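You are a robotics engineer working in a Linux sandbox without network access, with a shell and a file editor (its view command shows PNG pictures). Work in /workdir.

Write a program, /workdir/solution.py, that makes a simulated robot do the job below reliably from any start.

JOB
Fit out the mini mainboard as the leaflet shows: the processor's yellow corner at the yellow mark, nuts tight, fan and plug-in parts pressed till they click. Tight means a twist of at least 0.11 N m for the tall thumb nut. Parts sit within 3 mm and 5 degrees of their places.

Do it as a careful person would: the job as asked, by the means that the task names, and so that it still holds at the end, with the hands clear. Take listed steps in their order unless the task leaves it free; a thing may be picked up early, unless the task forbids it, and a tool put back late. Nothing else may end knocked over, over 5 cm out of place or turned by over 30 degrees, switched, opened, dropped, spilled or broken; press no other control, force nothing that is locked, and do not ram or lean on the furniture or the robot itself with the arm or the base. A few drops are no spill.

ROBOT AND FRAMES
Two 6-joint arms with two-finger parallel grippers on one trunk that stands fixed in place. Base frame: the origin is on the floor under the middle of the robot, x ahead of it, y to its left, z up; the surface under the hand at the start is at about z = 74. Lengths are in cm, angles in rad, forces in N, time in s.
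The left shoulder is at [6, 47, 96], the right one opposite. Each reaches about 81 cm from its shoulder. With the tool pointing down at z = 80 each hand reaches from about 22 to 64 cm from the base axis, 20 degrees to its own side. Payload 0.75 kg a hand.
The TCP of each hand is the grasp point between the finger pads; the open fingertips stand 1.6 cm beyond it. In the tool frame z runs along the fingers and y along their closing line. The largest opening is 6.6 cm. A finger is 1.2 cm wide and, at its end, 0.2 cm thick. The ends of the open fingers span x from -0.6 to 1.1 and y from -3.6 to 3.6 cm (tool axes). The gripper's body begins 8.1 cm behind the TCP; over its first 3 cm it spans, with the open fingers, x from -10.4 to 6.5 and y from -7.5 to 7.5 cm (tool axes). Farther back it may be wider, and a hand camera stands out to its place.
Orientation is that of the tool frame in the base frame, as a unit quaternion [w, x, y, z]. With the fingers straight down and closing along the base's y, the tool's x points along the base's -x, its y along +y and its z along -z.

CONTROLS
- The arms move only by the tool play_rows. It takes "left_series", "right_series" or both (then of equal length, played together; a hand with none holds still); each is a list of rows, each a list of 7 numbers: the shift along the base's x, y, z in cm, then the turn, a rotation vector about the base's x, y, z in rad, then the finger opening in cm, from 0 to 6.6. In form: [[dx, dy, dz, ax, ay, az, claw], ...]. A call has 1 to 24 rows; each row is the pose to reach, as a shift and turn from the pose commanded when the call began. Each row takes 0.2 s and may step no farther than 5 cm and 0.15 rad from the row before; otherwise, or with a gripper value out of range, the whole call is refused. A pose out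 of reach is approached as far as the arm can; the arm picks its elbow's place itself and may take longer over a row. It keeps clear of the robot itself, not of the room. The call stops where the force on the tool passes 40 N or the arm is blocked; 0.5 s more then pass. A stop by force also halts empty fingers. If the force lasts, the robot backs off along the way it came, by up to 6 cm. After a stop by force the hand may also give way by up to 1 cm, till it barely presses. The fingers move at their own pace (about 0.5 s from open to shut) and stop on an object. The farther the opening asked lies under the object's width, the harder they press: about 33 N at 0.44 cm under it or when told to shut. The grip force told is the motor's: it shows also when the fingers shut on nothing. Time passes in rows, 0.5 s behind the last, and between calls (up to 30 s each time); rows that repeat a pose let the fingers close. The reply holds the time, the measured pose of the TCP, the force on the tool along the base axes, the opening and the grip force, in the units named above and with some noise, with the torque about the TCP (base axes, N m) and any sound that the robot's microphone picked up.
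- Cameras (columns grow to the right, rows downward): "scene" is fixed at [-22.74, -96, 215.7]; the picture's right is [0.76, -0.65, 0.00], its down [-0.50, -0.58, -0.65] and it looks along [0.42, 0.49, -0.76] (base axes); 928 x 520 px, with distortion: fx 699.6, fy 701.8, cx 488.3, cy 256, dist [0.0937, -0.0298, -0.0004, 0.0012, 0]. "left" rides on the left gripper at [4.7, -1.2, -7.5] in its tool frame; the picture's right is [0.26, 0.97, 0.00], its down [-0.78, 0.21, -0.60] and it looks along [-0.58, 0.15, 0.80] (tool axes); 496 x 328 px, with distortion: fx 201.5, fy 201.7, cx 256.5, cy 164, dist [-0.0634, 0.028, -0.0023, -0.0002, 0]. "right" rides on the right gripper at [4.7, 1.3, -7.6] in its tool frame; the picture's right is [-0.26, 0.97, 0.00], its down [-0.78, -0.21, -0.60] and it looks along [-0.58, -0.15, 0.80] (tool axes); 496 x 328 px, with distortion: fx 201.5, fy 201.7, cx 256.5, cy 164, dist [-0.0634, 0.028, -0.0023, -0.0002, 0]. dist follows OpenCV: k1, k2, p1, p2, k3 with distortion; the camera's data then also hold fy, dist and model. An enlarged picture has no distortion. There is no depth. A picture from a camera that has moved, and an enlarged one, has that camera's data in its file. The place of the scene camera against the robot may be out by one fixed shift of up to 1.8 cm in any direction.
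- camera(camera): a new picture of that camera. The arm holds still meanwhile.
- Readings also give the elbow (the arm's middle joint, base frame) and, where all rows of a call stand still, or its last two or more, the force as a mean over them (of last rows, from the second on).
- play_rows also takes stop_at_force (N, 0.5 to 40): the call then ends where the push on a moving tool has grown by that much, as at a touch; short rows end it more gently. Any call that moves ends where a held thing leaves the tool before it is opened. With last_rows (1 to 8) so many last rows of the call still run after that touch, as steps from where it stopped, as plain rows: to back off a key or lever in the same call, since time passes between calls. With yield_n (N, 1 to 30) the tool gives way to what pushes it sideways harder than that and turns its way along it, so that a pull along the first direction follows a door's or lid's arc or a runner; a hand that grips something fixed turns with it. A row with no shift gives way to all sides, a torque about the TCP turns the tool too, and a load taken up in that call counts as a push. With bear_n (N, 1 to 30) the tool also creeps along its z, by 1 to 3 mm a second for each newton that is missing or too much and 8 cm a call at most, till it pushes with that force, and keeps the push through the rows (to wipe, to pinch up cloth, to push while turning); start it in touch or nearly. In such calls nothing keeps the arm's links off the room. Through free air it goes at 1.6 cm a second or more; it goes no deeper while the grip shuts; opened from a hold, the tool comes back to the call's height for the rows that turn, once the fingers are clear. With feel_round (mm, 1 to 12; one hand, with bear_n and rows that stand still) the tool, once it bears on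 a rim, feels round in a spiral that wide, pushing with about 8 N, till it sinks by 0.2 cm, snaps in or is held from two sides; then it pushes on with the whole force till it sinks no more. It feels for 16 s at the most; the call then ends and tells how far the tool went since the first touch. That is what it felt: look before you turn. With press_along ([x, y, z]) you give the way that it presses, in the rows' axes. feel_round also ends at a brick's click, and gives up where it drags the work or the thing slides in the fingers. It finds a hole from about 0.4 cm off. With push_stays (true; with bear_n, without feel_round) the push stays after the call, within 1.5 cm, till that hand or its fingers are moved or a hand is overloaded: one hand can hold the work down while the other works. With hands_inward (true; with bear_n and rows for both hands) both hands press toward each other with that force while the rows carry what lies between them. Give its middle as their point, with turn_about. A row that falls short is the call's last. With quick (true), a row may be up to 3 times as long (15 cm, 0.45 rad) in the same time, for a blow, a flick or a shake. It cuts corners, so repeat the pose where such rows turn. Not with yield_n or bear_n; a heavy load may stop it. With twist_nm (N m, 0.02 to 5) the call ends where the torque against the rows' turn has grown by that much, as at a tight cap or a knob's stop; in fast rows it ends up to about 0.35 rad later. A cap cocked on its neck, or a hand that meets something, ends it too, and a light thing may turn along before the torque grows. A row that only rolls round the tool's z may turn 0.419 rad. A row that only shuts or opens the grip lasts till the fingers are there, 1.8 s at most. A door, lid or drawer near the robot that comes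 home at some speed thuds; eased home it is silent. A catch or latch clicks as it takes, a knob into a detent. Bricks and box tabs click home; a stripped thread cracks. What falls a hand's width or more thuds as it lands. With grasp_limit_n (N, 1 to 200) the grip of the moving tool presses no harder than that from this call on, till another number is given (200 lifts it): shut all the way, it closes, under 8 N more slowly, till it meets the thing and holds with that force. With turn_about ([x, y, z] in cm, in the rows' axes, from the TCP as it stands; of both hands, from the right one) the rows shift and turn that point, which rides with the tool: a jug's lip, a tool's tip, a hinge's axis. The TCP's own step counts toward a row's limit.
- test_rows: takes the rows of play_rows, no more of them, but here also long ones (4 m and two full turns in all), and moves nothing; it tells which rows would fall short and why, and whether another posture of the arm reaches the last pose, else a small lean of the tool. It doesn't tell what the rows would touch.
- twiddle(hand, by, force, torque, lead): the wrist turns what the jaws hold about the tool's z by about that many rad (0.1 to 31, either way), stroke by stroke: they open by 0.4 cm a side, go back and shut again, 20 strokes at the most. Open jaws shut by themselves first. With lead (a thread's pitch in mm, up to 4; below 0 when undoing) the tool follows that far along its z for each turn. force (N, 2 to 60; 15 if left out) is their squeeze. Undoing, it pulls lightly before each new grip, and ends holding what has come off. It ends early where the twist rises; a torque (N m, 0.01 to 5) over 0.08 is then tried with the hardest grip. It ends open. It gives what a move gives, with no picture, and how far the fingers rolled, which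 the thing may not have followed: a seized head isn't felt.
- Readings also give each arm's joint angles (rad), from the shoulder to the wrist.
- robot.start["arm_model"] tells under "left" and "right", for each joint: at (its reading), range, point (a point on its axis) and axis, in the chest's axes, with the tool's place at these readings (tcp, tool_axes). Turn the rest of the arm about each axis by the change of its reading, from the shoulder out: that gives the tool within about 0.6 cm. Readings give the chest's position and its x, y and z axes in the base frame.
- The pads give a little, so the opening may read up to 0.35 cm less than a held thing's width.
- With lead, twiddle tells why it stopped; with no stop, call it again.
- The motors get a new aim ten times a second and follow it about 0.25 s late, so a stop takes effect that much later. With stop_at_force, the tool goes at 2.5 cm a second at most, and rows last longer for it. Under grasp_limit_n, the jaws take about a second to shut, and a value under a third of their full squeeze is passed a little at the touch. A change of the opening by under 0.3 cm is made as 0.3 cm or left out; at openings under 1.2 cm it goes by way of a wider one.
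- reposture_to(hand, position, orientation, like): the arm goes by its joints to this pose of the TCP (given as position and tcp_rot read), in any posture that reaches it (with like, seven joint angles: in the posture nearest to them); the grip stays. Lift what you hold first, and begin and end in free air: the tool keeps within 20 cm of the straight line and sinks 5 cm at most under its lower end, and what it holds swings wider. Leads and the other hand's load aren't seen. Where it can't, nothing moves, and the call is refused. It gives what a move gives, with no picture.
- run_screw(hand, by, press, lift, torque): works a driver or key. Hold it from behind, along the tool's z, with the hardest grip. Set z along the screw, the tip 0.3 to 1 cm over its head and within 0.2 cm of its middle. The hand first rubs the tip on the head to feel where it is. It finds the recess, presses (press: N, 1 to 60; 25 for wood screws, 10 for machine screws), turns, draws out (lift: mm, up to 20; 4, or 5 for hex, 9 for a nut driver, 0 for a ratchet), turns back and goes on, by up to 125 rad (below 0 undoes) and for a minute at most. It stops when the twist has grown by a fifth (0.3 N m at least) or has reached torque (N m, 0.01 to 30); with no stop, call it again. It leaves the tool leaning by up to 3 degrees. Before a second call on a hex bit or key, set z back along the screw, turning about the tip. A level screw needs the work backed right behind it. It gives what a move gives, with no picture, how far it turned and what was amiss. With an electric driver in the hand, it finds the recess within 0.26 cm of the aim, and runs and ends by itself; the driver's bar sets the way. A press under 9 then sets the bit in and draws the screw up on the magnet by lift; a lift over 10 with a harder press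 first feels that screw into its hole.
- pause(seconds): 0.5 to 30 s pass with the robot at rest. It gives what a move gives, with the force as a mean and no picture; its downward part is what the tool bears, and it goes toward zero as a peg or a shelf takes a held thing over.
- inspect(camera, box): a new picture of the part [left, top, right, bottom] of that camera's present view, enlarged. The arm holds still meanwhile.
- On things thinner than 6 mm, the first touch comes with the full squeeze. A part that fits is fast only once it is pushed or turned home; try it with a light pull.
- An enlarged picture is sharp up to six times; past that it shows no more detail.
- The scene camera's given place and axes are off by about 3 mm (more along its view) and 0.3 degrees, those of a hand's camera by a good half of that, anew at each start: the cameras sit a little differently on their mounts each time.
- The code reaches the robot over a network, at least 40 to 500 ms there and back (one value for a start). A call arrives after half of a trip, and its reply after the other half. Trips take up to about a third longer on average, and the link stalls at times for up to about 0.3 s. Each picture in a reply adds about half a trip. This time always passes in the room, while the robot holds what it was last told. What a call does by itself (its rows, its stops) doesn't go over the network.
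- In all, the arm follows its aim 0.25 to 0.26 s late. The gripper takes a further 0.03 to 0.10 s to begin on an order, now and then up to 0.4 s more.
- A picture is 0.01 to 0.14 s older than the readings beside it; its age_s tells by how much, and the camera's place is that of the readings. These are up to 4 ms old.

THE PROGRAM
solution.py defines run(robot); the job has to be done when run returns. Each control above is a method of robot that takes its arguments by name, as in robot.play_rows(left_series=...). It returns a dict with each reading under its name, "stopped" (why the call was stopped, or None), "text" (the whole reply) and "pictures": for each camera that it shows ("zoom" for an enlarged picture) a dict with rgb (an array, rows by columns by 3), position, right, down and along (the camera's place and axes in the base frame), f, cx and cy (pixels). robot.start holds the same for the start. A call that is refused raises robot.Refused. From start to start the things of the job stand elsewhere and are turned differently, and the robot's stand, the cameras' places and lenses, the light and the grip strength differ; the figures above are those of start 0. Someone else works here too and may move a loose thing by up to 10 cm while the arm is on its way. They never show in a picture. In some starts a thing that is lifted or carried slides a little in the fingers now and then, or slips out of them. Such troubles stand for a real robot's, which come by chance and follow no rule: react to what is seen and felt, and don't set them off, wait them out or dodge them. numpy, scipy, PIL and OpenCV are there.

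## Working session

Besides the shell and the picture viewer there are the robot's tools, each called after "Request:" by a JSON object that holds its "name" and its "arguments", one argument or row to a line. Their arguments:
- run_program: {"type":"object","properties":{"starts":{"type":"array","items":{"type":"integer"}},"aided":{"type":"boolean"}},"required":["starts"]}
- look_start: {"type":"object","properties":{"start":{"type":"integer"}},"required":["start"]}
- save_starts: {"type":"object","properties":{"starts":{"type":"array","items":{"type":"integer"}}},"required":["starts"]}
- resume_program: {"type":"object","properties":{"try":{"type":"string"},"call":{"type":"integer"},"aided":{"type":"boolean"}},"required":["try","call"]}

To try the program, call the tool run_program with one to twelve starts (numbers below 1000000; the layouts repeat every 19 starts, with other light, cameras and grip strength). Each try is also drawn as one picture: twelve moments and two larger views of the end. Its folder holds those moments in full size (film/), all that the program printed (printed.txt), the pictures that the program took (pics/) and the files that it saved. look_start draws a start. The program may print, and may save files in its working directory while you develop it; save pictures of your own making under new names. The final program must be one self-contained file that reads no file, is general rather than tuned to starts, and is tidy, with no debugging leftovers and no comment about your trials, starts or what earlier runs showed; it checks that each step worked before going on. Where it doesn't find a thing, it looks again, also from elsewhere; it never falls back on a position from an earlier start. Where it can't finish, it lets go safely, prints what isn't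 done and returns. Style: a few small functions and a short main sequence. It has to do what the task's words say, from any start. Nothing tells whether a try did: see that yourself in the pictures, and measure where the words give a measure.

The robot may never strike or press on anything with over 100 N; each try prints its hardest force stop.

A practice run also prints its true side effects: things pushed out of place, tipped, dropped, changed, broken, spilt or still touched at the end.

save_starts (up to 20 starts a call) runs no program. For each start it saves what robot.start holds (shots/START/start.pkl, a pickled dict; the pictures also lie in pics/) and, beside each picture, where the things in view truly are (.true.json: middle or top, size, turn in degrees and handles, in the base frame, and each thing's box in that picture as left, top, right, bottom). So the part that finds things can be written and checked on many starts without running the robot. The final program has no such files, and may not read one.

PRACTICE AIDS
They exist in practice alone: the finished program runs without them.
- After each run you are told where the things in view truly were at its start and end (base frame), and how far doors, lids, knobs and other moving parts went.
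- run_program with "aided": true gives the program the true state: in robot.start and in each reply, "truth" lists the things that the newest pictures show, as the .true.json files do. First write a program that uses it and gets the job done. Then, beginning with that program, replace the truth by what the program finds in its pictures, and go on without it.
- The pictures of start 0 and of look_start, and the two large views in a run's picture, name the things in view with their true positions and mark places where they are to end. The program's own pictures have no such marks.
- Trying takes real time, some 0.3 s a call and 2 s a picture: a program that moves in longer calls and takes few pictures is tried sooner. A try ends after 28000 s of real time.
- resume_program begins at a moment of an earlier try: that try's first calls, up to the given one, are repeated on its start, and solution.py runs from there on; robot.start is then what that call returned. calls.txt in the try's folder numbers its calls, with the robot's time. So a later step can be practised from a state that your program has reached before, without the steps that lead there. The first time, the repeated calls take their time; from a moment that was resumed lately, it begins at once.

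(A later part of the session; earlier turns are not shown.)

Request:
{"name": "run_program", "arguments": {
  "starts": [19,21,23,24,27,28,29,30,31,32,33,34],
  "aided": true
}}

```text
start 19: the program ran to its end; ended at 385 s after 246 calls; force stops 0; side effects: none; picture: runs/062_start19/film.png
truly, at the start (base frame, cm): green mainboard middle [45.4, -2.4, 76.0], turned -87.0 degrees; processor middle [36.8, 12.5, 75.7], turned -75.0 degrees; low cooler middle [48.9, 21.4, 75.5], turned 1.0 degrees; orange spacer middle [52.4, 13.3, 74.6], turned 4.0 degrees; orange spacer middle [44.5, 14.1, 74.6], turned 160.0 degrees; orange spacer middle [50.1, 31.3, 74.6], turned -96.0 degrees; orange spacer middle [52.1, 34.7, 74.6], turned -126.0 degrees; tall thumb nut middle [58.9, -12.7, 75.0], turned -123.0 degrees; tall thumb nut middle [50.6, -18.7, 75.0], turned -22.0 degrees; tall thumb nut middle [54.3, -30.1, 75.3], turned -173.0 degrees; tall thumb nut middle [70.3, -39.2, 75.0], turned 154.0 degrees; red memory module middle [40.1, -20.2, 76.2], turned -93.0 degrees; red memory module middle [39.9, -24.4, 76.2], turned -93.0 degrees; small fan middle [36.4, 24.2, 74.6], turned -43.0 degrees; blue drive middle [39.4, -34.9, 74.6], turned -149.0 degrees; gold heat sink middle [50.4, -34.9, 74.8], turned -109.0 degrees
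truly, at the end (base frame, cm): green mainboard middle [45.3, -2.4, 76.0], turned -87.0 degrees; processor middle [36.8, 12.5, 75.7], turned -75.0 degrees; low cooler middle [48.9, 21.4, 75.5], turned 1.0 degrees; orange spacer middle [52.4, 13.3, 74.6], turned 4.0 degrees; orange spacer middle [44.5, 14.1, 74.6], turned 160.0 degrees; orange spacer middle [50.1, 31.3, 74.6], turned -96.0 degrees; tall thumb nut middle [58.9, -12.7, 75.0], turned -123.0 degrees; tall thumb nut middle [50.6, -18.7, 75.0], turned -22.0 degrees; tall thumb nut middle [54.3, -30.1, 75.3], turned -173.0 degrees; tall thumb nut middle [70.3, -39.2, 75.0], turned 154.0 degrees; red memory module middle [46.4, -7.3, 77.2], turned -88.0 degrees; red memory module middle [39.9, -24.4, 76.2], turned -93.0 degrees; small fan middle [36.4, 24.2, 74.6], turned -43.0 degrees; blue drive middle [39.4, -34.9, 74.6], turned -149.0 degrees; gold heat sink middle [50.4, -34.9, 74.8], turned -109.0 degrees; purple radio module middle [54.9, -42.5, 74.7], turned 101.0 degrees
memory True True
setbacks [] calls 246 min 12

start 21: the program ran to its end; ended at 691 s after 472 calls; force stops 0; side effects: none; picture: runs/062_start21/film.png
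truly, at the start (base frame, cm): green mainboard middle [52.6, 6.0, 76.0], turned -93.0 degrees; processor middle [43.0, 26.4, 75.7], turned -65.0 degrees; low cooler middle [53.2, 22.2, 75.5], turned -86.0 degrees; orange spacer middle [44.6, 32.3, 74.6], turned 66.0 degrees; orange spacer middle [66.5, 36.1, 74.6], turned 152.0 degrees; orange spacer middle [42.9, 41.9, 74.6], turned 2.0 degrees; orange spacer middle [40.1, 5.7, 74.6], turned -154.0 degrees; tall thumb nut middle [59.2, -7.9, 75.3], turned 165.0 degrees; tall thumb nut middle [61.2, -12.1, 76.4], turned -90.0 degrees; tall thumb nut middle [55.4, -16.9, 75.0], turned 53.0 degrees; tall thumb nut middle [56.9, -32.7, 75.0], turned 44.0 degrees; red memory module middle [47.7, -6.9, 76.2], turned -90.0 degrees; red memory module middle [47.7, -11.1, 76.2], turned -90.0 degrees; small fan middle [52.0, 34.0, 74.6], turned 107.0 degrees; blue drive middle [46.3, -23.6, 74.6], turned -2.0 degrees; gold heat sink middle [43.8, 19.8, 74.8], turned 152.0 degrees
truly, at the end (base frame, cm): green mainboard middle [52.9, 5.9, 76.0], turned -92.0 degrees; processor middle [43.0, 26.4, 75.7], turned -65.0 degrees; low cooler middle [53.2, 22.2, 75.5], turned -86.0 degrees; orange spacer middle [44.6, 32.3, 74.6], turned 66.0 degrees; orange spacer middle [66.5, 36.1, 74.6], turned 152.0 degrees; orange spacer middle [42.9, 41.9, 74.6], turned 2.0 degrees; orange spacer middle [40.1, 5.7, 74.6], turned -154.0 degrees; tall thumb nut middle [59.2, -7.9, 75.3], turned 165.0 degrees; tall thumb nut middle [61.2, -12.1, 76.4], turned -90.0 degrees; tall thumb nut middle [55.4, -16.9, 75.0], turned 53.0 degrees; tall thumb nut middle [56.9, -32.7, 75.0], turned 44.0 degrees; red memory module middle [47.7,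 -6.9, 76.2], turned -90.0 degrees; red memory module middle [51.2, 0.5, 77.6], turned 88.0 degrees; small fan middle [52.0, 34.0, 74.6], turned 107.0 degrees; blue drive middle [46.3, -23.6, 74.6], turned -2.0 degrees; gold heat sink middle [43.8, 19.8, 74.8], turned 152.0 degrees
memory True False
setbacks ["it isn't clear how the memory lies in th", "it isn't clear how the memory lies in th", "it isn't clear how the memory lies in th"] calls 472 min 19

start 23: the program ran to its end; ended at 363 s after 245 calls; force stops 0; side effects: none; picture: runs/062_start23/film.png
truly, at the start (base frame, cm): green mainboard middle [40.8, 2.9, 76.0], turned -92.0 degrees; processor middle [30.9, 19.0, 75.7], turned -93.0 degrees; low cooler middle [46.3, 20.5, 75.5], turned -86.0 degrees; orange spacer middle [36.5, 41.0, 74.6], turned -29.0 degrees; orange spacer middle [60.6, 30.0, 74.6], turned 125.0 degrees; orange spacer middle [38.3, 16.4, 74.6], turned -101.0 degrees; tall thumb nut middle [46.2, -10.0, 75.0], turned -21.0 degrees; tall thumb nut middle [49.3, -15.5, 75.3], turned 130.0 degrees; tall thumb nut middle [68.8, -22.3, 75.0], turned -33.0 degrees; tall thumb nut middle [50.5, -32.6, 75.0], turned 174.0 degrees; red memory module middle [35.7, -9.8, 76.2], turned -92.0 degrees; red memory module middle [35.6, -14.0, 76.2], turned -92.0 degrees; small fan middle [37.3, 34.9, 74.6], turned -148.0 degrees; blue drive middle [33.8, -25.6, 74.6], turned -75.0 degrees; gold heat sink middle [28.1, -21.5, 74.8], turned -44.0 degrees; purple radio module middle [59.0, -33.1, 74.7], turned 135.0 degrees
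truly, at the end (base frame, cm): green mainboard middle [40.8, 2.9, 76.0], turned -92.0 degrees; processor middle [30.9, 19.0, 75.7], turned -93.0 degrees; low cooler middle [46.3, 20.5, 75.5], turned -86.0 degrees; orange spacer middle [46.1, 35.7, 74.6], turned -87.0 degrees; orange spacer middle [36.5, 41.0, 74.6], turned -29.0 degrees; orange spacer middle [60.6, 30.0, 74.6], turned 125.0 degrees; orange spacer middle [38.3, 16.4, 74.6], turned -101.0 degrees; tall thumb nut middle [46.2, -10.0, 75.0], turned -21.0 degrees; tall thumb nut middle [49.3, -15.5, 75.3], turned 130.0 degrees; tall thumb nut middle [68.8, -22.3, 75.0], turned -33.0 degrees; tall thumb nut middle [50.5, -32.6, 75.0], turned 174.0 degrees; red memory module middle [35.7, -9.8, 76.2], turned -92.0 degrees; red memory module middle [35.6, -14.0, 76.2], turned -92.0 degrees; small fan middle [37.3, 34.9, 74.6], turned -148.0 degrees; blue drive middle [34.7, 6.7, 76.1], turned -92.0 degrees; gold heat sink middle [28.1, -21.5, 74.8], turned -44.0 degrees
drive True True
setbacks [] calls 245 min 12

start 24: the program ran to its end; ended at 539 s after 339 calls; force stops 0; side effects: none; picture: runs/062_start24/film.png
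truly, at the start (base frame, cm): green mainboard middle [48.6, -1.4, 76.0], turned -90.0 degrees; processor middle [35.6, 12.4, 75.7], turned -78.0 degrees; low cooler middle [51.6, 15.7, 75.5], turned -86.0 degrees; orange spacer middle [43.4, 18.7, 74.6], turned -144.0 degrees; orange spacer middle [47.7, 29.0, 74.6], turned -48.0 degrees; orange spacer middle [36.9, 23.3, 74.6], turned 134.0 degrees; orange spacer middle [56.8, 32.1, 74.6], turned 65.0 degrees; tall thumb nut middle [56.2, -17.3, 76.4], turned -90.0 degrees; tall thumb nut middle [52.2, -21.2, 75.0], turned 25.0 degrees; tall thumb nut middle [51.6, -26.6, 74.9], turned 146.0 degrees; tall thumb nut middle [52.5, -32.1, 75.0], turned 122.0 degrees; red memory module middle [41.6, -19.4, 76.2], turned -79.0 degrees; red memory module middle [42.4, -23.6, 76.2], turned -79.0 degrees; small fan middle [48.2, 35.8, 74.6], turned 42.0 degrees; blue drive middle [38.9, -39.3, 74.6], turned -115.0 degrees; gold heat sink middle [65.3, -30.6, 74.8], turned 19.0 degrees
truly, at the end (base frame, cm): green mainboard middle [48.6, -1.4, 76.0], turned -90.0 degrees; processor middle [35.6, 12.4, 75.7], turned -78.0 degrees; low cooler middle [51.6, 15.7, 75.5], turned -86.0 degrees; orange spacer middle [43.4, 18.7, 74.6], turned -144.0 degrees; orange spacer middle [47.7, 29.0, 74.6], turned -48.0 degrees; orange spacer middle [36.9, 23.3, 74.6], turned 134.0 degrees; orange spacer middle [56.8, 32.1, 74.6], turned 65.0 degrees; tall thumb nut middle [56.2, -17.3, 76.4], turned -90.0 degrees; tall thumb nut middle [52.2, -21.2, 75.0], turned 25.0 degrees; tall thumb nut middle [51.6, -26.6, 74.9], turned 146.0 degrees; tall thumb nut middle [52.5, -32.1, 75.0], turned 122.0 degrees; red memory module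 middle [41.6, -19.4, 76.2], turned -79.0 degrees; red memory module middle [42.4, -23.6, 76.2], turned -79.0 degrees; small fan middle [48.2, 35.8, 74.6], turned 42.0 degrees; blue drive middle [44.6, -1.9, 76.3], turned -126.0 degrees; gold heat sink middle [65.3, -30.6, 74.8], turned 19.0 degrees
drive True False
setbacks ['the drive has moved', "the drive isn't where it was seen", "the drive isn't where it was seen", "the drive isn't where it was seen"] calls 339 min 17

start 27: the program ran to its end; ended at 447 s after 354 calls; force stops 0; side effects: none; picture: runs/062_start27/film.png
truly, at the start (base frame, cm): green mainboard middle [46.0, 1.0, 76.0], turned -90.0 degrees; processor middle [36.3, 15.3, 75.7], turned -80.0 degrees; low cooler middle [39.1, 39.2, 75.5], turned 22.0 degrees; orange spacer middle [33.4, 1.2, 74.6], turned -109.0 degrees; orange spacer middle [52.7, 15.9, 74.6], turned 119.0 degrees; orange spacer middle [49.3, 16.3, 74.6], turned -116.0 degrees; orange spacer middle [64.3, 32.6, 74.6], turned -122.0 degrees; tall thumb nut middle [52.5, -16.3, 75.0], turned -114.0 degrees; tall thumb nut middle [55.0, -26.8, 75.8], turned -20.0 degrees; tall thumb nut middle [41.4, -23.5, 75.0], turned 141.0 degrees; tall thumb nut middle [63.1, -36.1, 75.0], turned -178.0 degrees; red memory module middle [42.7, -11.9, 76.2], turned -90.0 degrees; red memory module middle [42.7, -16.1, 76.2], turned -90.0 degrees; small fan middle [39.6, 24.9, 74.6], turned 80.0 degrees; blue drive middle [69.6, -25.2, 74.6], turned -123.0 degrees; gold heat sink middle [36.2, -20.8, 74.8], turned 23.0 degrees
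truly, at the end (base frame, cm): green mainboard middle [46.0, 1.0, 76.0], turned -90.0 degrees; processor middle [47.2, 3.3, 75.8], turned -90.0 degrees; low cooler middle [39.1, 39.2, 75.5], turned 22.0 degrees; orange spacer middle [33.4, 1.2, 74.6], turned -109.0 degrees; orange spacer middle [52.7, 15.9, 74.6], turned 119.0 degrees; orange spacer middle [49.3, 16.3, 74.6], turned -116.0 degrees; orange spacer middle [64.3, 32.6, 74.6], turned -122.0 degrees; tall thumb nut middle [52.5, -16.3, 75.0], turned -114.0 degrees; tall thumb nut middle [55.0, -26.8, 75.8], turned -20.0 degrees; tall thumb nut middle [41.4, -23.5, 75.0], turned 141.0 degrees; tall thumb nut middle [63.1, -36.1, 75.0], turned -178.0 degrees; red memory module middle [42.7, -11.9, 76.2], turned -90.0 degrees; red memory module middle [42.7, -16.1, 76.2], turned -90.0 degrees; small fan middle [39.4, 25.0, 74.6], turned 82.0 degrees; blue drive middle [69.6, -25.2, 74.6], turned -123.0 degrees; gold heat sink middle [36.2, -20.8, 74.8], turned 23.0 degrees
processor True True
setbacks ["the processor doesn't sit on its seat"] calls 354 min 14

start 28: the program ran to its end; ended at 369 s after 250 calls; force stops 0; side effects: none; picture: runs/062_start28/film.png
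truly, at the start (base frame, cm): green mainboard middle [47.7, 3.3, 76.0], turned -91.0 degrees; processor middle [36.4, 17.0, 75.7], turned -91.0 degrees; low cooler middle [47.5, 21.5, 75.5], turned -93.0 degrees; orange spacer middle [33.7, 27.1, 74.6], turned -10.0 degrees; orange spacer middle [43.8, 30.2, 74.6], turned 173.0 degrees; orange spacer middle [37.5, 41.1, 74.6], turned 44.0 degrees; orange spacer middle [57.4, 16.0, 74.6], turned -144.0 degrees; tall thumb nut middle [50.1, -11.0, 75.0], turned -54.0 degrees; tall thumb nut middle [56.6, -19.7, 76.4], turned -93.0 degrees; tall thumb nut middle [53.5, -23.8, 75.2], turned 152.0 degrees; tall thumb nut middle [64.5, -28.9, 75.0], turned 133.0 degrees; red memory module middle [39.3, -15.1, 76.2], turned -92.0 degrees; red memory module middle [39.2, -19.3, 76.2], turned -92.0 degrees; small fan middle [53.7, 32.8, 74.6], turned -49.0 degrees; blue drive middle [43.3, -30.1, 74.6], turned -107.0 degrees; gold heat sink middle [34.1, 3.1, 74.8], turned 43.0 degrees
truly, at the end (base frame, cm): green mainboard middle [47.7, 3.3, 76.0], turned -91.0 degrees; processor middle [49.0, 5.4, 75.8], turned -91.0 degrees; low cooler middle [47.5, 21.5, 75.5], turned -93.0 degrees; orange spacer middle [33.7, 27.1, 74.6], turned -10.0 degrees; orange spacer middle [43.8, 30.2, 74.6], turned 173.0 degrees; orange spacer middle [37.5, 41.1, 74.6], turned 44.0 degrees; orange spacer middle [57.4, 16.0, 74.6], turned -144.0 degrees; tall thumb nut middle [50.1, -11.0, 75.0], turned -54.0 degrees; tall thumb nut middle [56.6, -19.7, 76.4], turned -93.0 degrees; tall thumb nut middle [53.5, -23.8, 75.2], turned 152.0 degrees; tall thumb nut middle [64.5, -28.9, 75.0], turned 133.0 degrees; red memory module middle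 [39.3, -15.1, 76.2], turned -92.0 degrees; red memory module middle [39.2, -19.3, 76.2], turned -92.0 degrees; small fan middle [53.7, 32.8, 74.6], turned -49.0 degrees; blue drive middle [43.3, -30.1, 74.6], turned -107.0 degrees; gold heat sink middle [34.1, 3.1, 74.8], turned 43.0 degrees
processor True True
setbacks ["the processor wasn't gripped as planned"] calls 250 min 11

start 29: the program ran to its end; ended at 455 s after 294 calls; force stops 0; side effects: none; picture: runs/062_start29/film.png
truly, at the start (base frame, cm): green mainboard middle [35.3, -11.1, 76.0], turned -94.0 degrees; processor middle [28.3, 3.4, 75.7], turned -86.0 degrees; low cooler middle [39.0, 7.1, 75.5], turned -88.0 degrees; orange spacer middle [35.7, 25.6, 74.6], turned 31.0 degrees; orange spacer middle [47.7, -0.9, 74.6], turned -2.0 degrees; orange spacer middle [39.0, 19.3, 74.6], turned 49.0 degrees; tall thumb nut middle [44.9, -23.2, 74.9], turned 101.0 degrees; tall thumb nut middle [43.2, -30.4, 75.2], turned -150.0 degrees; tall thumb nut middle [47.2, -38.4, 75.8], turned 178.0 degrees; tall thumb nut middle [43.8, -46.1, 75.0], turned -27.0 degrees; red memory module middle [33.6, -27.0, 76.2], turned -91.0 degrees; red memory module middle [33.5, -31.2, 76.2], turned -91.0 degrees; small fan middle [27.2, 23.5, 74.6], turned 82.0 degrees; blue drive middle [26.0, -45.5, 74.6], turned 11.0 degrees; gold heat sink middle [37.9, -49.8, 74.8], turned 39.0 degrees; purple radio module middle [38.7, -40.3, 74.7], turned -99.0 degrees
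truly, at the end (base frame, cm): green mainboard middle [35.3, -11.1, 76.0], turned -94.0 degrees; processor middle [28.3, 3.4, 75.7], turned -86.0 degrees; low cooler middle [39.0, 7.1, 75.5], turned -88.0 degrees; orange spacer middle [35.7, 25.6, 74.6], turned 31.0 degrees; orange spacer middle [47.7, -0.9, 74.6], turned -2.0 degrees; orange spacer middle [39.0, 19.3, 74.6], turned 49.0 degrees; tall thumb nut middle [44.9, -23.2, 74.9], turned 101.0 degrees; tall thumb nut middle [43.2, -30.4, 75.2], turned -150.0 degrees; tall thumb nut middle [47.2, -38.4, 75.8], turned 178.0 degrees; tall thumb nut middle [43.8, -46.1, 75.0], turned -27.0 degrees; red memory module middle [33.6, -27.0, 76.2], turned -91.0 degrees; red memory module middle [33.5, -31.2, 76.2], turned -91.0 degrees; small fan middle [27.2, 23.5, 74.6], turned 82.0 degrees; blue drive middle [26.0, -45.5, 74.6], turned 11.0 degrees; gold heat sink middle [25.8, 17.6, 75.3], turned 78.0 degrees; purple radio module middle [38.7, -40.3, 74.7], turned -99.0 degrees
heat sink True False
setbacks ["the heat sink isn't where it was seen", 'the heat sink has moved', 'the heat sink has moved'] calls 294 min 15

start 30: the program ran to its end; ended at 332 s after 232 calls; force stops 0; side effects: none; picture: runs/062_start30/film.png
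truly, at the start (base frame, cm): green mainboard middle [43.3, -4.1, 76.0], turned -88.0 degrees; processor middle [30.3, 13.4, 75.7], turned -78.0 degrees; low cooler middle [45.7, 16.1, 75.5], turned -108.0 degrees; orange spacer middle [27.4, 1.2, 74.6], turned -24.0 degrees; orange spacer middle [37.7, 15.6, 74.6], turned 75.0 degrees; orange spacer middle [48.7, 31.3, 74.6], turned -68.0 degrees; orange spacer middle [57.7, 23.4, 74.6], turned 157.0 degrees; tall thumb nut middle [50.3, -23.2, 75.8], turned 82.0 degrees; tall thumb nut middle [56.0, -31.5, 75.0], turned -29.0 degrees; tall thumb nut middle [45.8, -33.0, 75.0], turned -158.0 degrees; red memory module middle [37.9, -18.8, 76.2], turned -101.0 degrees; red memory module middle [37.2, -22.9, 76.2], turned -101.0 degrees; small fan middle [34.3, 36.8, 74.6], turned -151.0 degrees; blue drive middle [39.2, -35.0, 74.6], turned -112.0 degrees; gold heat sink middle [63.3, -29.2, 74.8], turned 141.0 degrees; purple radio module middle [64.2, -37.4, 74.7], turned 95.0 degrees
truly, at the end (base frame, cm): green mainboard middle [43.3, -4.1, 76.0], turned -88.0 degrees; processor middle [30.3, 13.4, 75.7], turned -78.0 degrees; low cooler middle [45.7, 16.1, 75.5], turned -108.0 degrees; orange spacer middle [27.4, 1.2, 74.6], turned -24.0 degrees; orange spacer middle [37.7, 15.6, 74.6], turned 75.0 degrees; orange spacer middle [57.7, 23.4, 74.6], turned 157.0 degrees; tall thumb nut middle [51.2, -17.3, 76.4], turned -90.0 degrees; tall thumb nut middle [50.3, -23.2, 75.8], turned 82.0 degrees; tall thumb nut middle [56.0, -31.5, 75.0], turned -29.0 degrees; tall thumb nut middle [45.8, -33.0, 75.0], turned -158.0 degrees; red memory module middle [37.9, -18.8, 76.2], turned -101.0 degrees; red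 memory module middle [37.2, -22.9, 76.2], turned -101.0 degrees; small fan middle [34.3, 36.8, 74.6], turned -151.0 degrees; blue drive middle [39.2, -35.0, 74.6], turned -112.0 degrees; gold heat sink middle [41.7, -28.5, 74.8], turned 39.0 degrees; purple radio module middle [64.2, -37.4, 74.7], turned 95.0 degrees
heat sink True False
setbacks ['the heat sink has moved', 'the heat sink has moved', 'the heat sink has moved'] calls 232 min 13

start 31: the program ran to its end; ended at 292 s after 240 calls; force stops 0; side effects: none; picture: runs/062_start31/film.png
truly, at the start (base frame, cm): green mainboard middle [44.7, -11.4, 76.0], turned -89.0 degrees; processor middle [42.3, 4.2, 75.7], turned -67.0 degrees; low cooler middle [60.7, 20.1, 75.5], turned -145.0 degrees; orange spacer middle [48.9, 6.6, 74.6], turned 31.0 degrees; orange spacer middle [46.7, 29.6, 74.6], turned 133.0 degrees; orange spacer middle [43.5, 19.2, 74.6], turned -32.0 degrees; orange spacer middle [50.7, 19.1, 74.6], turned 108.0 degrees; tall thumb nut middle [54.9, -27.8, 75.8], turned 36.0 degrees; tall thumb nut middle [56.2, -32.1, 76.4], turned -90.0 degrees; tall thumb nut middle [48.6, -35.1, 75.0], turned 161.0 degrees; tall thumb nut middle [42.8, -44.8, 75.0], turned -77.0 degrees; red memory module middle [43.2, -27.9, 76.2], turned -93.0 degrees; red memory module middle [43.0, -32.1, 76.2], turned -93.0 degrees; small fan middle [44.3, 12.5, 74.6], turned -127.0 degrees; blue drive middle [66.3, -41.6, 74.6], turned -10.0 degrees; gold heat sink middle [42.4, -37.8, 74.8], turned 135.0 degrees
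truly, at the end (base frame, cm): green mainboard middle [44.7, -11.4, 76.0], turned -89.0 degrees; processor middle [42.3, 4.2, 75.7], turned -67.0 degrees; low cooler middle [60.7, 20.1, 75.5], turned -145.0 degrees; orange spacer middle [48.9, 6.6, 74.6], turned 31.0 degrees; orange spacer middle [46.7, 29.6, 74.6], turned 133.0 degrees; orange spacer middle [43.5, 19.2, 74.6], turned -32.0 degrees; orange spacer middle [50.7, 19.1, 74.6], turned 108.0 degrees; tall thumb nut middle [54.9, -27.8, 75.8], turned 36.0 degrees; tall thumb nut middle [56.2, -32.1, 76.4], turned -90.0 degrees; tall thumb nut middle [48.6, -35.1, 75.0], turned 161.0 degrees; tall thumb nut middle [42.8, -44.8, 75.0], turned -77.0 degrees; red memory module middle [43.2, -27.9, 76.2], turned -93.0 degrees; red memory module middle [43.0, -32.1, 76.2], turned -93.0 degrees; small fan middle [44.3, 12.5, 74.6], turned -127.0 degrees; blue drive middle [66.3, -41.6, 74.6], turned -10.0 degrees; gold heat sink middle [42.4, -37.8, 74.8], turned 135.0 degrees
radio True True
setbacks [] calls 240 min 11

start 32: the program ran to its end; ended at 342 s after 228 calls; force stops 0; side effects: none; picture: runs/062_start32/film.png
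truly, at the start (base frame, cm): green mainboard middle [40.8, 6.1, 76.0], turned -91.0 degrees; processor middle [32.4, 28.4, 75.7], turned -95.0 degrees; low cooler middle [42.2, 23.9, 75.5], turned -74.0 degrees; orange spacer middle [32.3, 22.4, 74.6], turned 101.0 degrees; orange spacer middle [32.9, 39.0, 74.6], turned 90.0 degrees; orange spacer middle [27.9, 22.6, 74.6], turned -128.0 degrees; orange spacer middle [56.3, 35.9, 74.6], turned -1.0 degrees; tall thumb nut middle [51.2, -7.3, 76.4], turned -90.0 degrees; tall thumb nut middle [46.5, -7.7, 75.0], turned 83.0 degrees; tall thumb nut middle [66.1, -14.4, 75.0], turned -161.0 degrees; tall thumb nut middle [59.2, -26.8, 75.0], turned -73.0 degrees; red memory module middle [37.0, -9.9, 76.2], turned -99.0 degrees; red memory module middle [36.4, -14.1, 76.2], turned -99.0 degrees; small fan middle [45.4, 37.2, 74.6], turned -129.0 degrees; blue drive middle [32.8, -28.6, 74.6], turned 56.0 degrees; gold heat sink middle [41.5, -36.2, 74.8], turned 45.0 degrees
truly, at the end (base frame, cm): green mainboard middle [40.8, 6.0, 76.0], turned -91.0 degrees; processor middle [32.4, 28.4, 75.7], turned -95.0 degrees; low cooler middle [42.2, 23.9, 75.5], turned -74.0 degrees; orange spacer middle [45.7, 4.4, 76.0], turned -160.0 degrees; orange spacer middle [32.9, 39.0, 74.6], turned 90.0 degrees; orange spacer middle [27.9, 22.6, 74.6], turned -128.0 degrees; orange spacer middle [56.3, 35.9, 74.6], turned -1.0 degrees; tall thumb nut middle [51.2, -7.3, 76.4], turned -90.0 degrees; tall thumb nut middle [46.5, -7.7, 75.0], turned 83.0 degrees; tall thumb nut middle [66.1, -14.4, 75.0], turned -161.0 degrees; tall thumb nut middle [59.2, -26.8, 75.0], turned -73.0 degrees; red memory module middle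 [37.0, -9.9, 76.2], turned -99.0 degrees; red memory module middle [36.4, -14.1, 76.2], turned -99.0 degrees; small fan middle [45.4, 37.2, 74.6], turned -129.0 degrees; blue drive middle [32.8, -28.6, 74.6], turned 56.0 degrees; gold heat sink middle [41.5, -36.2, 74.8], turned 45.0 degrees
spacer True True
setbacks [] calls 228 min 11

start 33: the program ran to its end; ended at 275 s after 196 calls; force stops 0; side effects: pc nut3 is still touched; picture: runs/062_start33/film.png
truly, at the start (base frame, cm): green mainboard middle [43.0, 0.5, 76.0], turned -94.0 degrees; processor middle [35.4, 16.7, 75.7], turned -56.0 degrees; low cooler middle [54.7, 27.9, 75.5], turned -172.0 degrees; orange spacer middle [41.7, 30.2, 74.6], turned -99.0 degrees; orange spacer middle [30.4, 32.4, 74.6], turned -32.0 degrees; orange spacer middle [39.4, 41.4, 74.6], turned 88.0 degrees; orange spacer middle [47.2, 35.9, 74.6], turned 62.0 degrees; tall thumb nut middle [43.6, -9.8, 74.9], turned 118.0 degrees; tall thumb nut middle [45.4, -22.7, 75.0], turned 46.0 degrees; tall thumb nut middle [50.4, -24.6, 76.4], turned -89.0 degrees; tall thumb nut middle [44.8, -30.4, 75.0], turned 109.0 degrees; red memory module middle [34.1, -16.9, 76.2], turned -74.0 degrees; red memory module middle [35.3, -21.0, 76.2], turned -74.0 degrees; small fan middle [44.3, 22.0, 74.6], turned 45.0 degrees; blue drive middle [67.3, -28.6, 74.6], turned 83.0 degrees; gold heat sink middle [37.9, -33.4, 74.8], turned 105.0 degrees
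truly, at the end (base frame, cm): green mainboard middle [43.0, 0.5, 76.0], turned -94.0 degrees; processor middle [35.4, 16.7, 75.7], turned -56.0 degrees; low cooler middle [54.7, 27.9, 75.5], turned -172.0 degrees; orange spacer middle [41.7, 30.2, 74.6], turned -99.0 degrees; orange spacer middle [30.4, 32.4, 74.6], turned -32.0 degrees; orange spacer middle [39.4, 41.4, 74.6], turned 88.0 degrees; orange spacer middle [47.2, 35.9, 74.6], turned 62.0 degrees; tall thumb nut middle [43.6, -9.8, 74.9], turned 118.0 degrees; tall thumb nut middle [45.4, -22.7, 75.0], turned 46.0 degrees; tall thumb nut middle [40.9, -3.1, 77.0], turned -21.0 degrees; tall thumb nut middle [45.0, -30.5, 79.1], turned 27.0 degrees; red memory module middle [34.1, -16.9, 76.2], turned -74.0 degrees; red memory module middle [35.3, -21.0, 76.2], turned -74.0 degrees; small fan middle [44.3, 22.0, 74.6], turned 45.0 degrees; blue drive middle [67.3, -28.6, 74.6], turned 83.0 degrees; gold heat sink middle [37.9, -33.4, 74.8], turned 105.0 degrees
nut ready
setbacks [] calls 196 min 11

start 34: the program ran to its end; ended at 508 s after 274 calls; force stops 0; side effects: none; picture: runs/062_start34/film.png
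truly, at the start (base frame, cm): green mainboard middle [53.4, 0.7, 76.0], turned -89.0 degrees; processor middle [39.7, 11.4, 75.7], turned -95.0 degrees; low cooler middle [52.8, 17.9, 75.5], turned -83.0 degrees; orange spacer middle [40.0, 5.6, 74.6], turned 129.0 degrees; orange spacer middle [54.2, 27.0, 74.6], turned -120.0 degrees; orange spacer middle [45.5, 38.4, 74.6], turned 166.0 degrees; orange spacer middle [43.9, 24.5, 74.6], turned -94.0 degrees; tall thumb nut middle [56.3, -11.0, 75.0], turned -32.0 degrees; tall thumb nut middle [60.3, -21.2, 76.4], turned -86.0 degrees; tall thumb nut middle [48.5, -36.7, 75.0], turned -106.0 degrees; tall thumb nut middle [60.3, -39.9, 75.0], turned -6.0 degrees; red memory module middle [50.3, -13.9, 76.2], turned -92.0 degrees; red memory module middle [50.1, -18.1, 76.2], turned -92.0 degrees; small fan middle [61.4, 29.6, 74.6], turned -65.0 degrees; blue drive middle [71.9, -33.3, 74.6], turned 68.0 degrees; gold heat sink middle [40.1, -8.5, 74.8], turned -119.0 degrees
truly, at the end (base frame, cm): green mainboard middle [53.4, 0.7, 76.0], turned -89.0 degrees; processor middle [39.7, 11.4, 75.7], turned -95.0 degrees; low cooler middle [52.8, 17.9, 75.5], turned -83.0 degrees; orange spacer middle [40.0, 5.6, 74.6], turned 129.0 degrees; orange spacer middle [54.2, 27.0, 74.6], turned -120.0 degrees; orange spacer middle [45.5, 38.4, 74.6], turned 166.0 degrees; orange spacer middle [43.9, 24.5, 74.6], turned -94.0 degrees; tall thumb nut middle [56.3, -11.0, 75.0], turned -32.0 degrees; tall thumb nut middle [48.5, -36.7, 75.0], turned -106.0 degrees; tall thumb nut middle [60.3, -39.9, 75.0], turned -6.0 degrees; red memory module middle [50.3, -13.9, 76.2], turned -92.0 degrees; red memory module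 middle [50.1, -18.1, 76.2], turned -92.0 degrees; small fan middle [61.4, 29.6, 74.6], turned -65.0 degrees; blue drive middle [71.9, -33.3, 74.6], turned 68.0 degrees; gold heat sink middle [38.8, -0.3, 74.8], turned 30.0 degrees; purple radio module middle [43.7, -40.9, 74.7], turned -77.0 degrees
heat sink True False
setbacks ['the heat sink has moved', 'the heat sink has moved', 'the heat sink has moved'] calls 274 min 15
```

```bash
cd /workdir; ls; wc src/*
```

```text
__pycache__
build.py
core.py
dev.py
devkit.py
devrun.py
dv.py
e1.py
e10.py
e11.py
e12.py
e13.py
e14.py
e15.py
e16.py
e17.py
e18.py
e19.py
e2.py
e20.py
e21.py
e22.py
e23.py
e3.py
e30.py
e4.py
e40.py
e41.py
e42.py
e43.py
e5.py
e6.py
e7.py
e8.py
e9.py
ecal.py
ed.py
ekit.py
kin.py
lg.sh
mb.py
mb2.py
mf.py
mk.py
mk2.py
mk3.py
ml.py
mm.py
mp.py
mt.py
mv.py
p1.py
p2.py
p3.py
p4.py
p5.py
p6.py
p7.py
p8.py
pics
ps.py
q.py
q2.py
q3.py
q4.py
runs
rv.py
sf.py
shots
sl.py
solution.py
src
src_049
src_050
src_055
src_057
src_060
src_old
st.py
start0
sv.py
t1.py
t10.py
t11.py
t12.py
t13.py
t2.py
t3.py
t30.py
t31.py
t32.py
t33.py
t34.py
t35.py
t36.py
t37.py
t38.py
t39.py
t4.py
t40.py
t41.py
t42.py
t43.py
t44.py
t45.py
t46.py
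t47.py
t48.py
t5.py
t50.py
t51.py
t52.py
t53.py
t54.py
t55.py
t56.py
t57.py
t58.py
t6.py
t60.py
t61.py
t62.py
t63.py
t64.py
t65.py
t66.py
t67.py
t7.py
t70.py
t71.py
t72.py
t73.py
t74.py
t75.py
t8.py
t9.py
tmp
tools_m.py
tr.py
vis.py
  135   633  4343 src/1_geometry.py
  203  1440 10677 src/2_vision.py
   95  1055  6313 src/3_shapes.py
  173  1190  9079 src/4_hand.py
  229  1717 13010 src/5_find.py
  118   683  5334 src/6_calibrate.py
   89   555  4251 src/7_world.py
  246  1963 14815 src/8_plan.py
  239  1514 11620 src/9_moves.py
  270  1842 13234 src/9b_seat.py
   97   448  3878 src/9c_main.py
 1894 13040 96554 total
```

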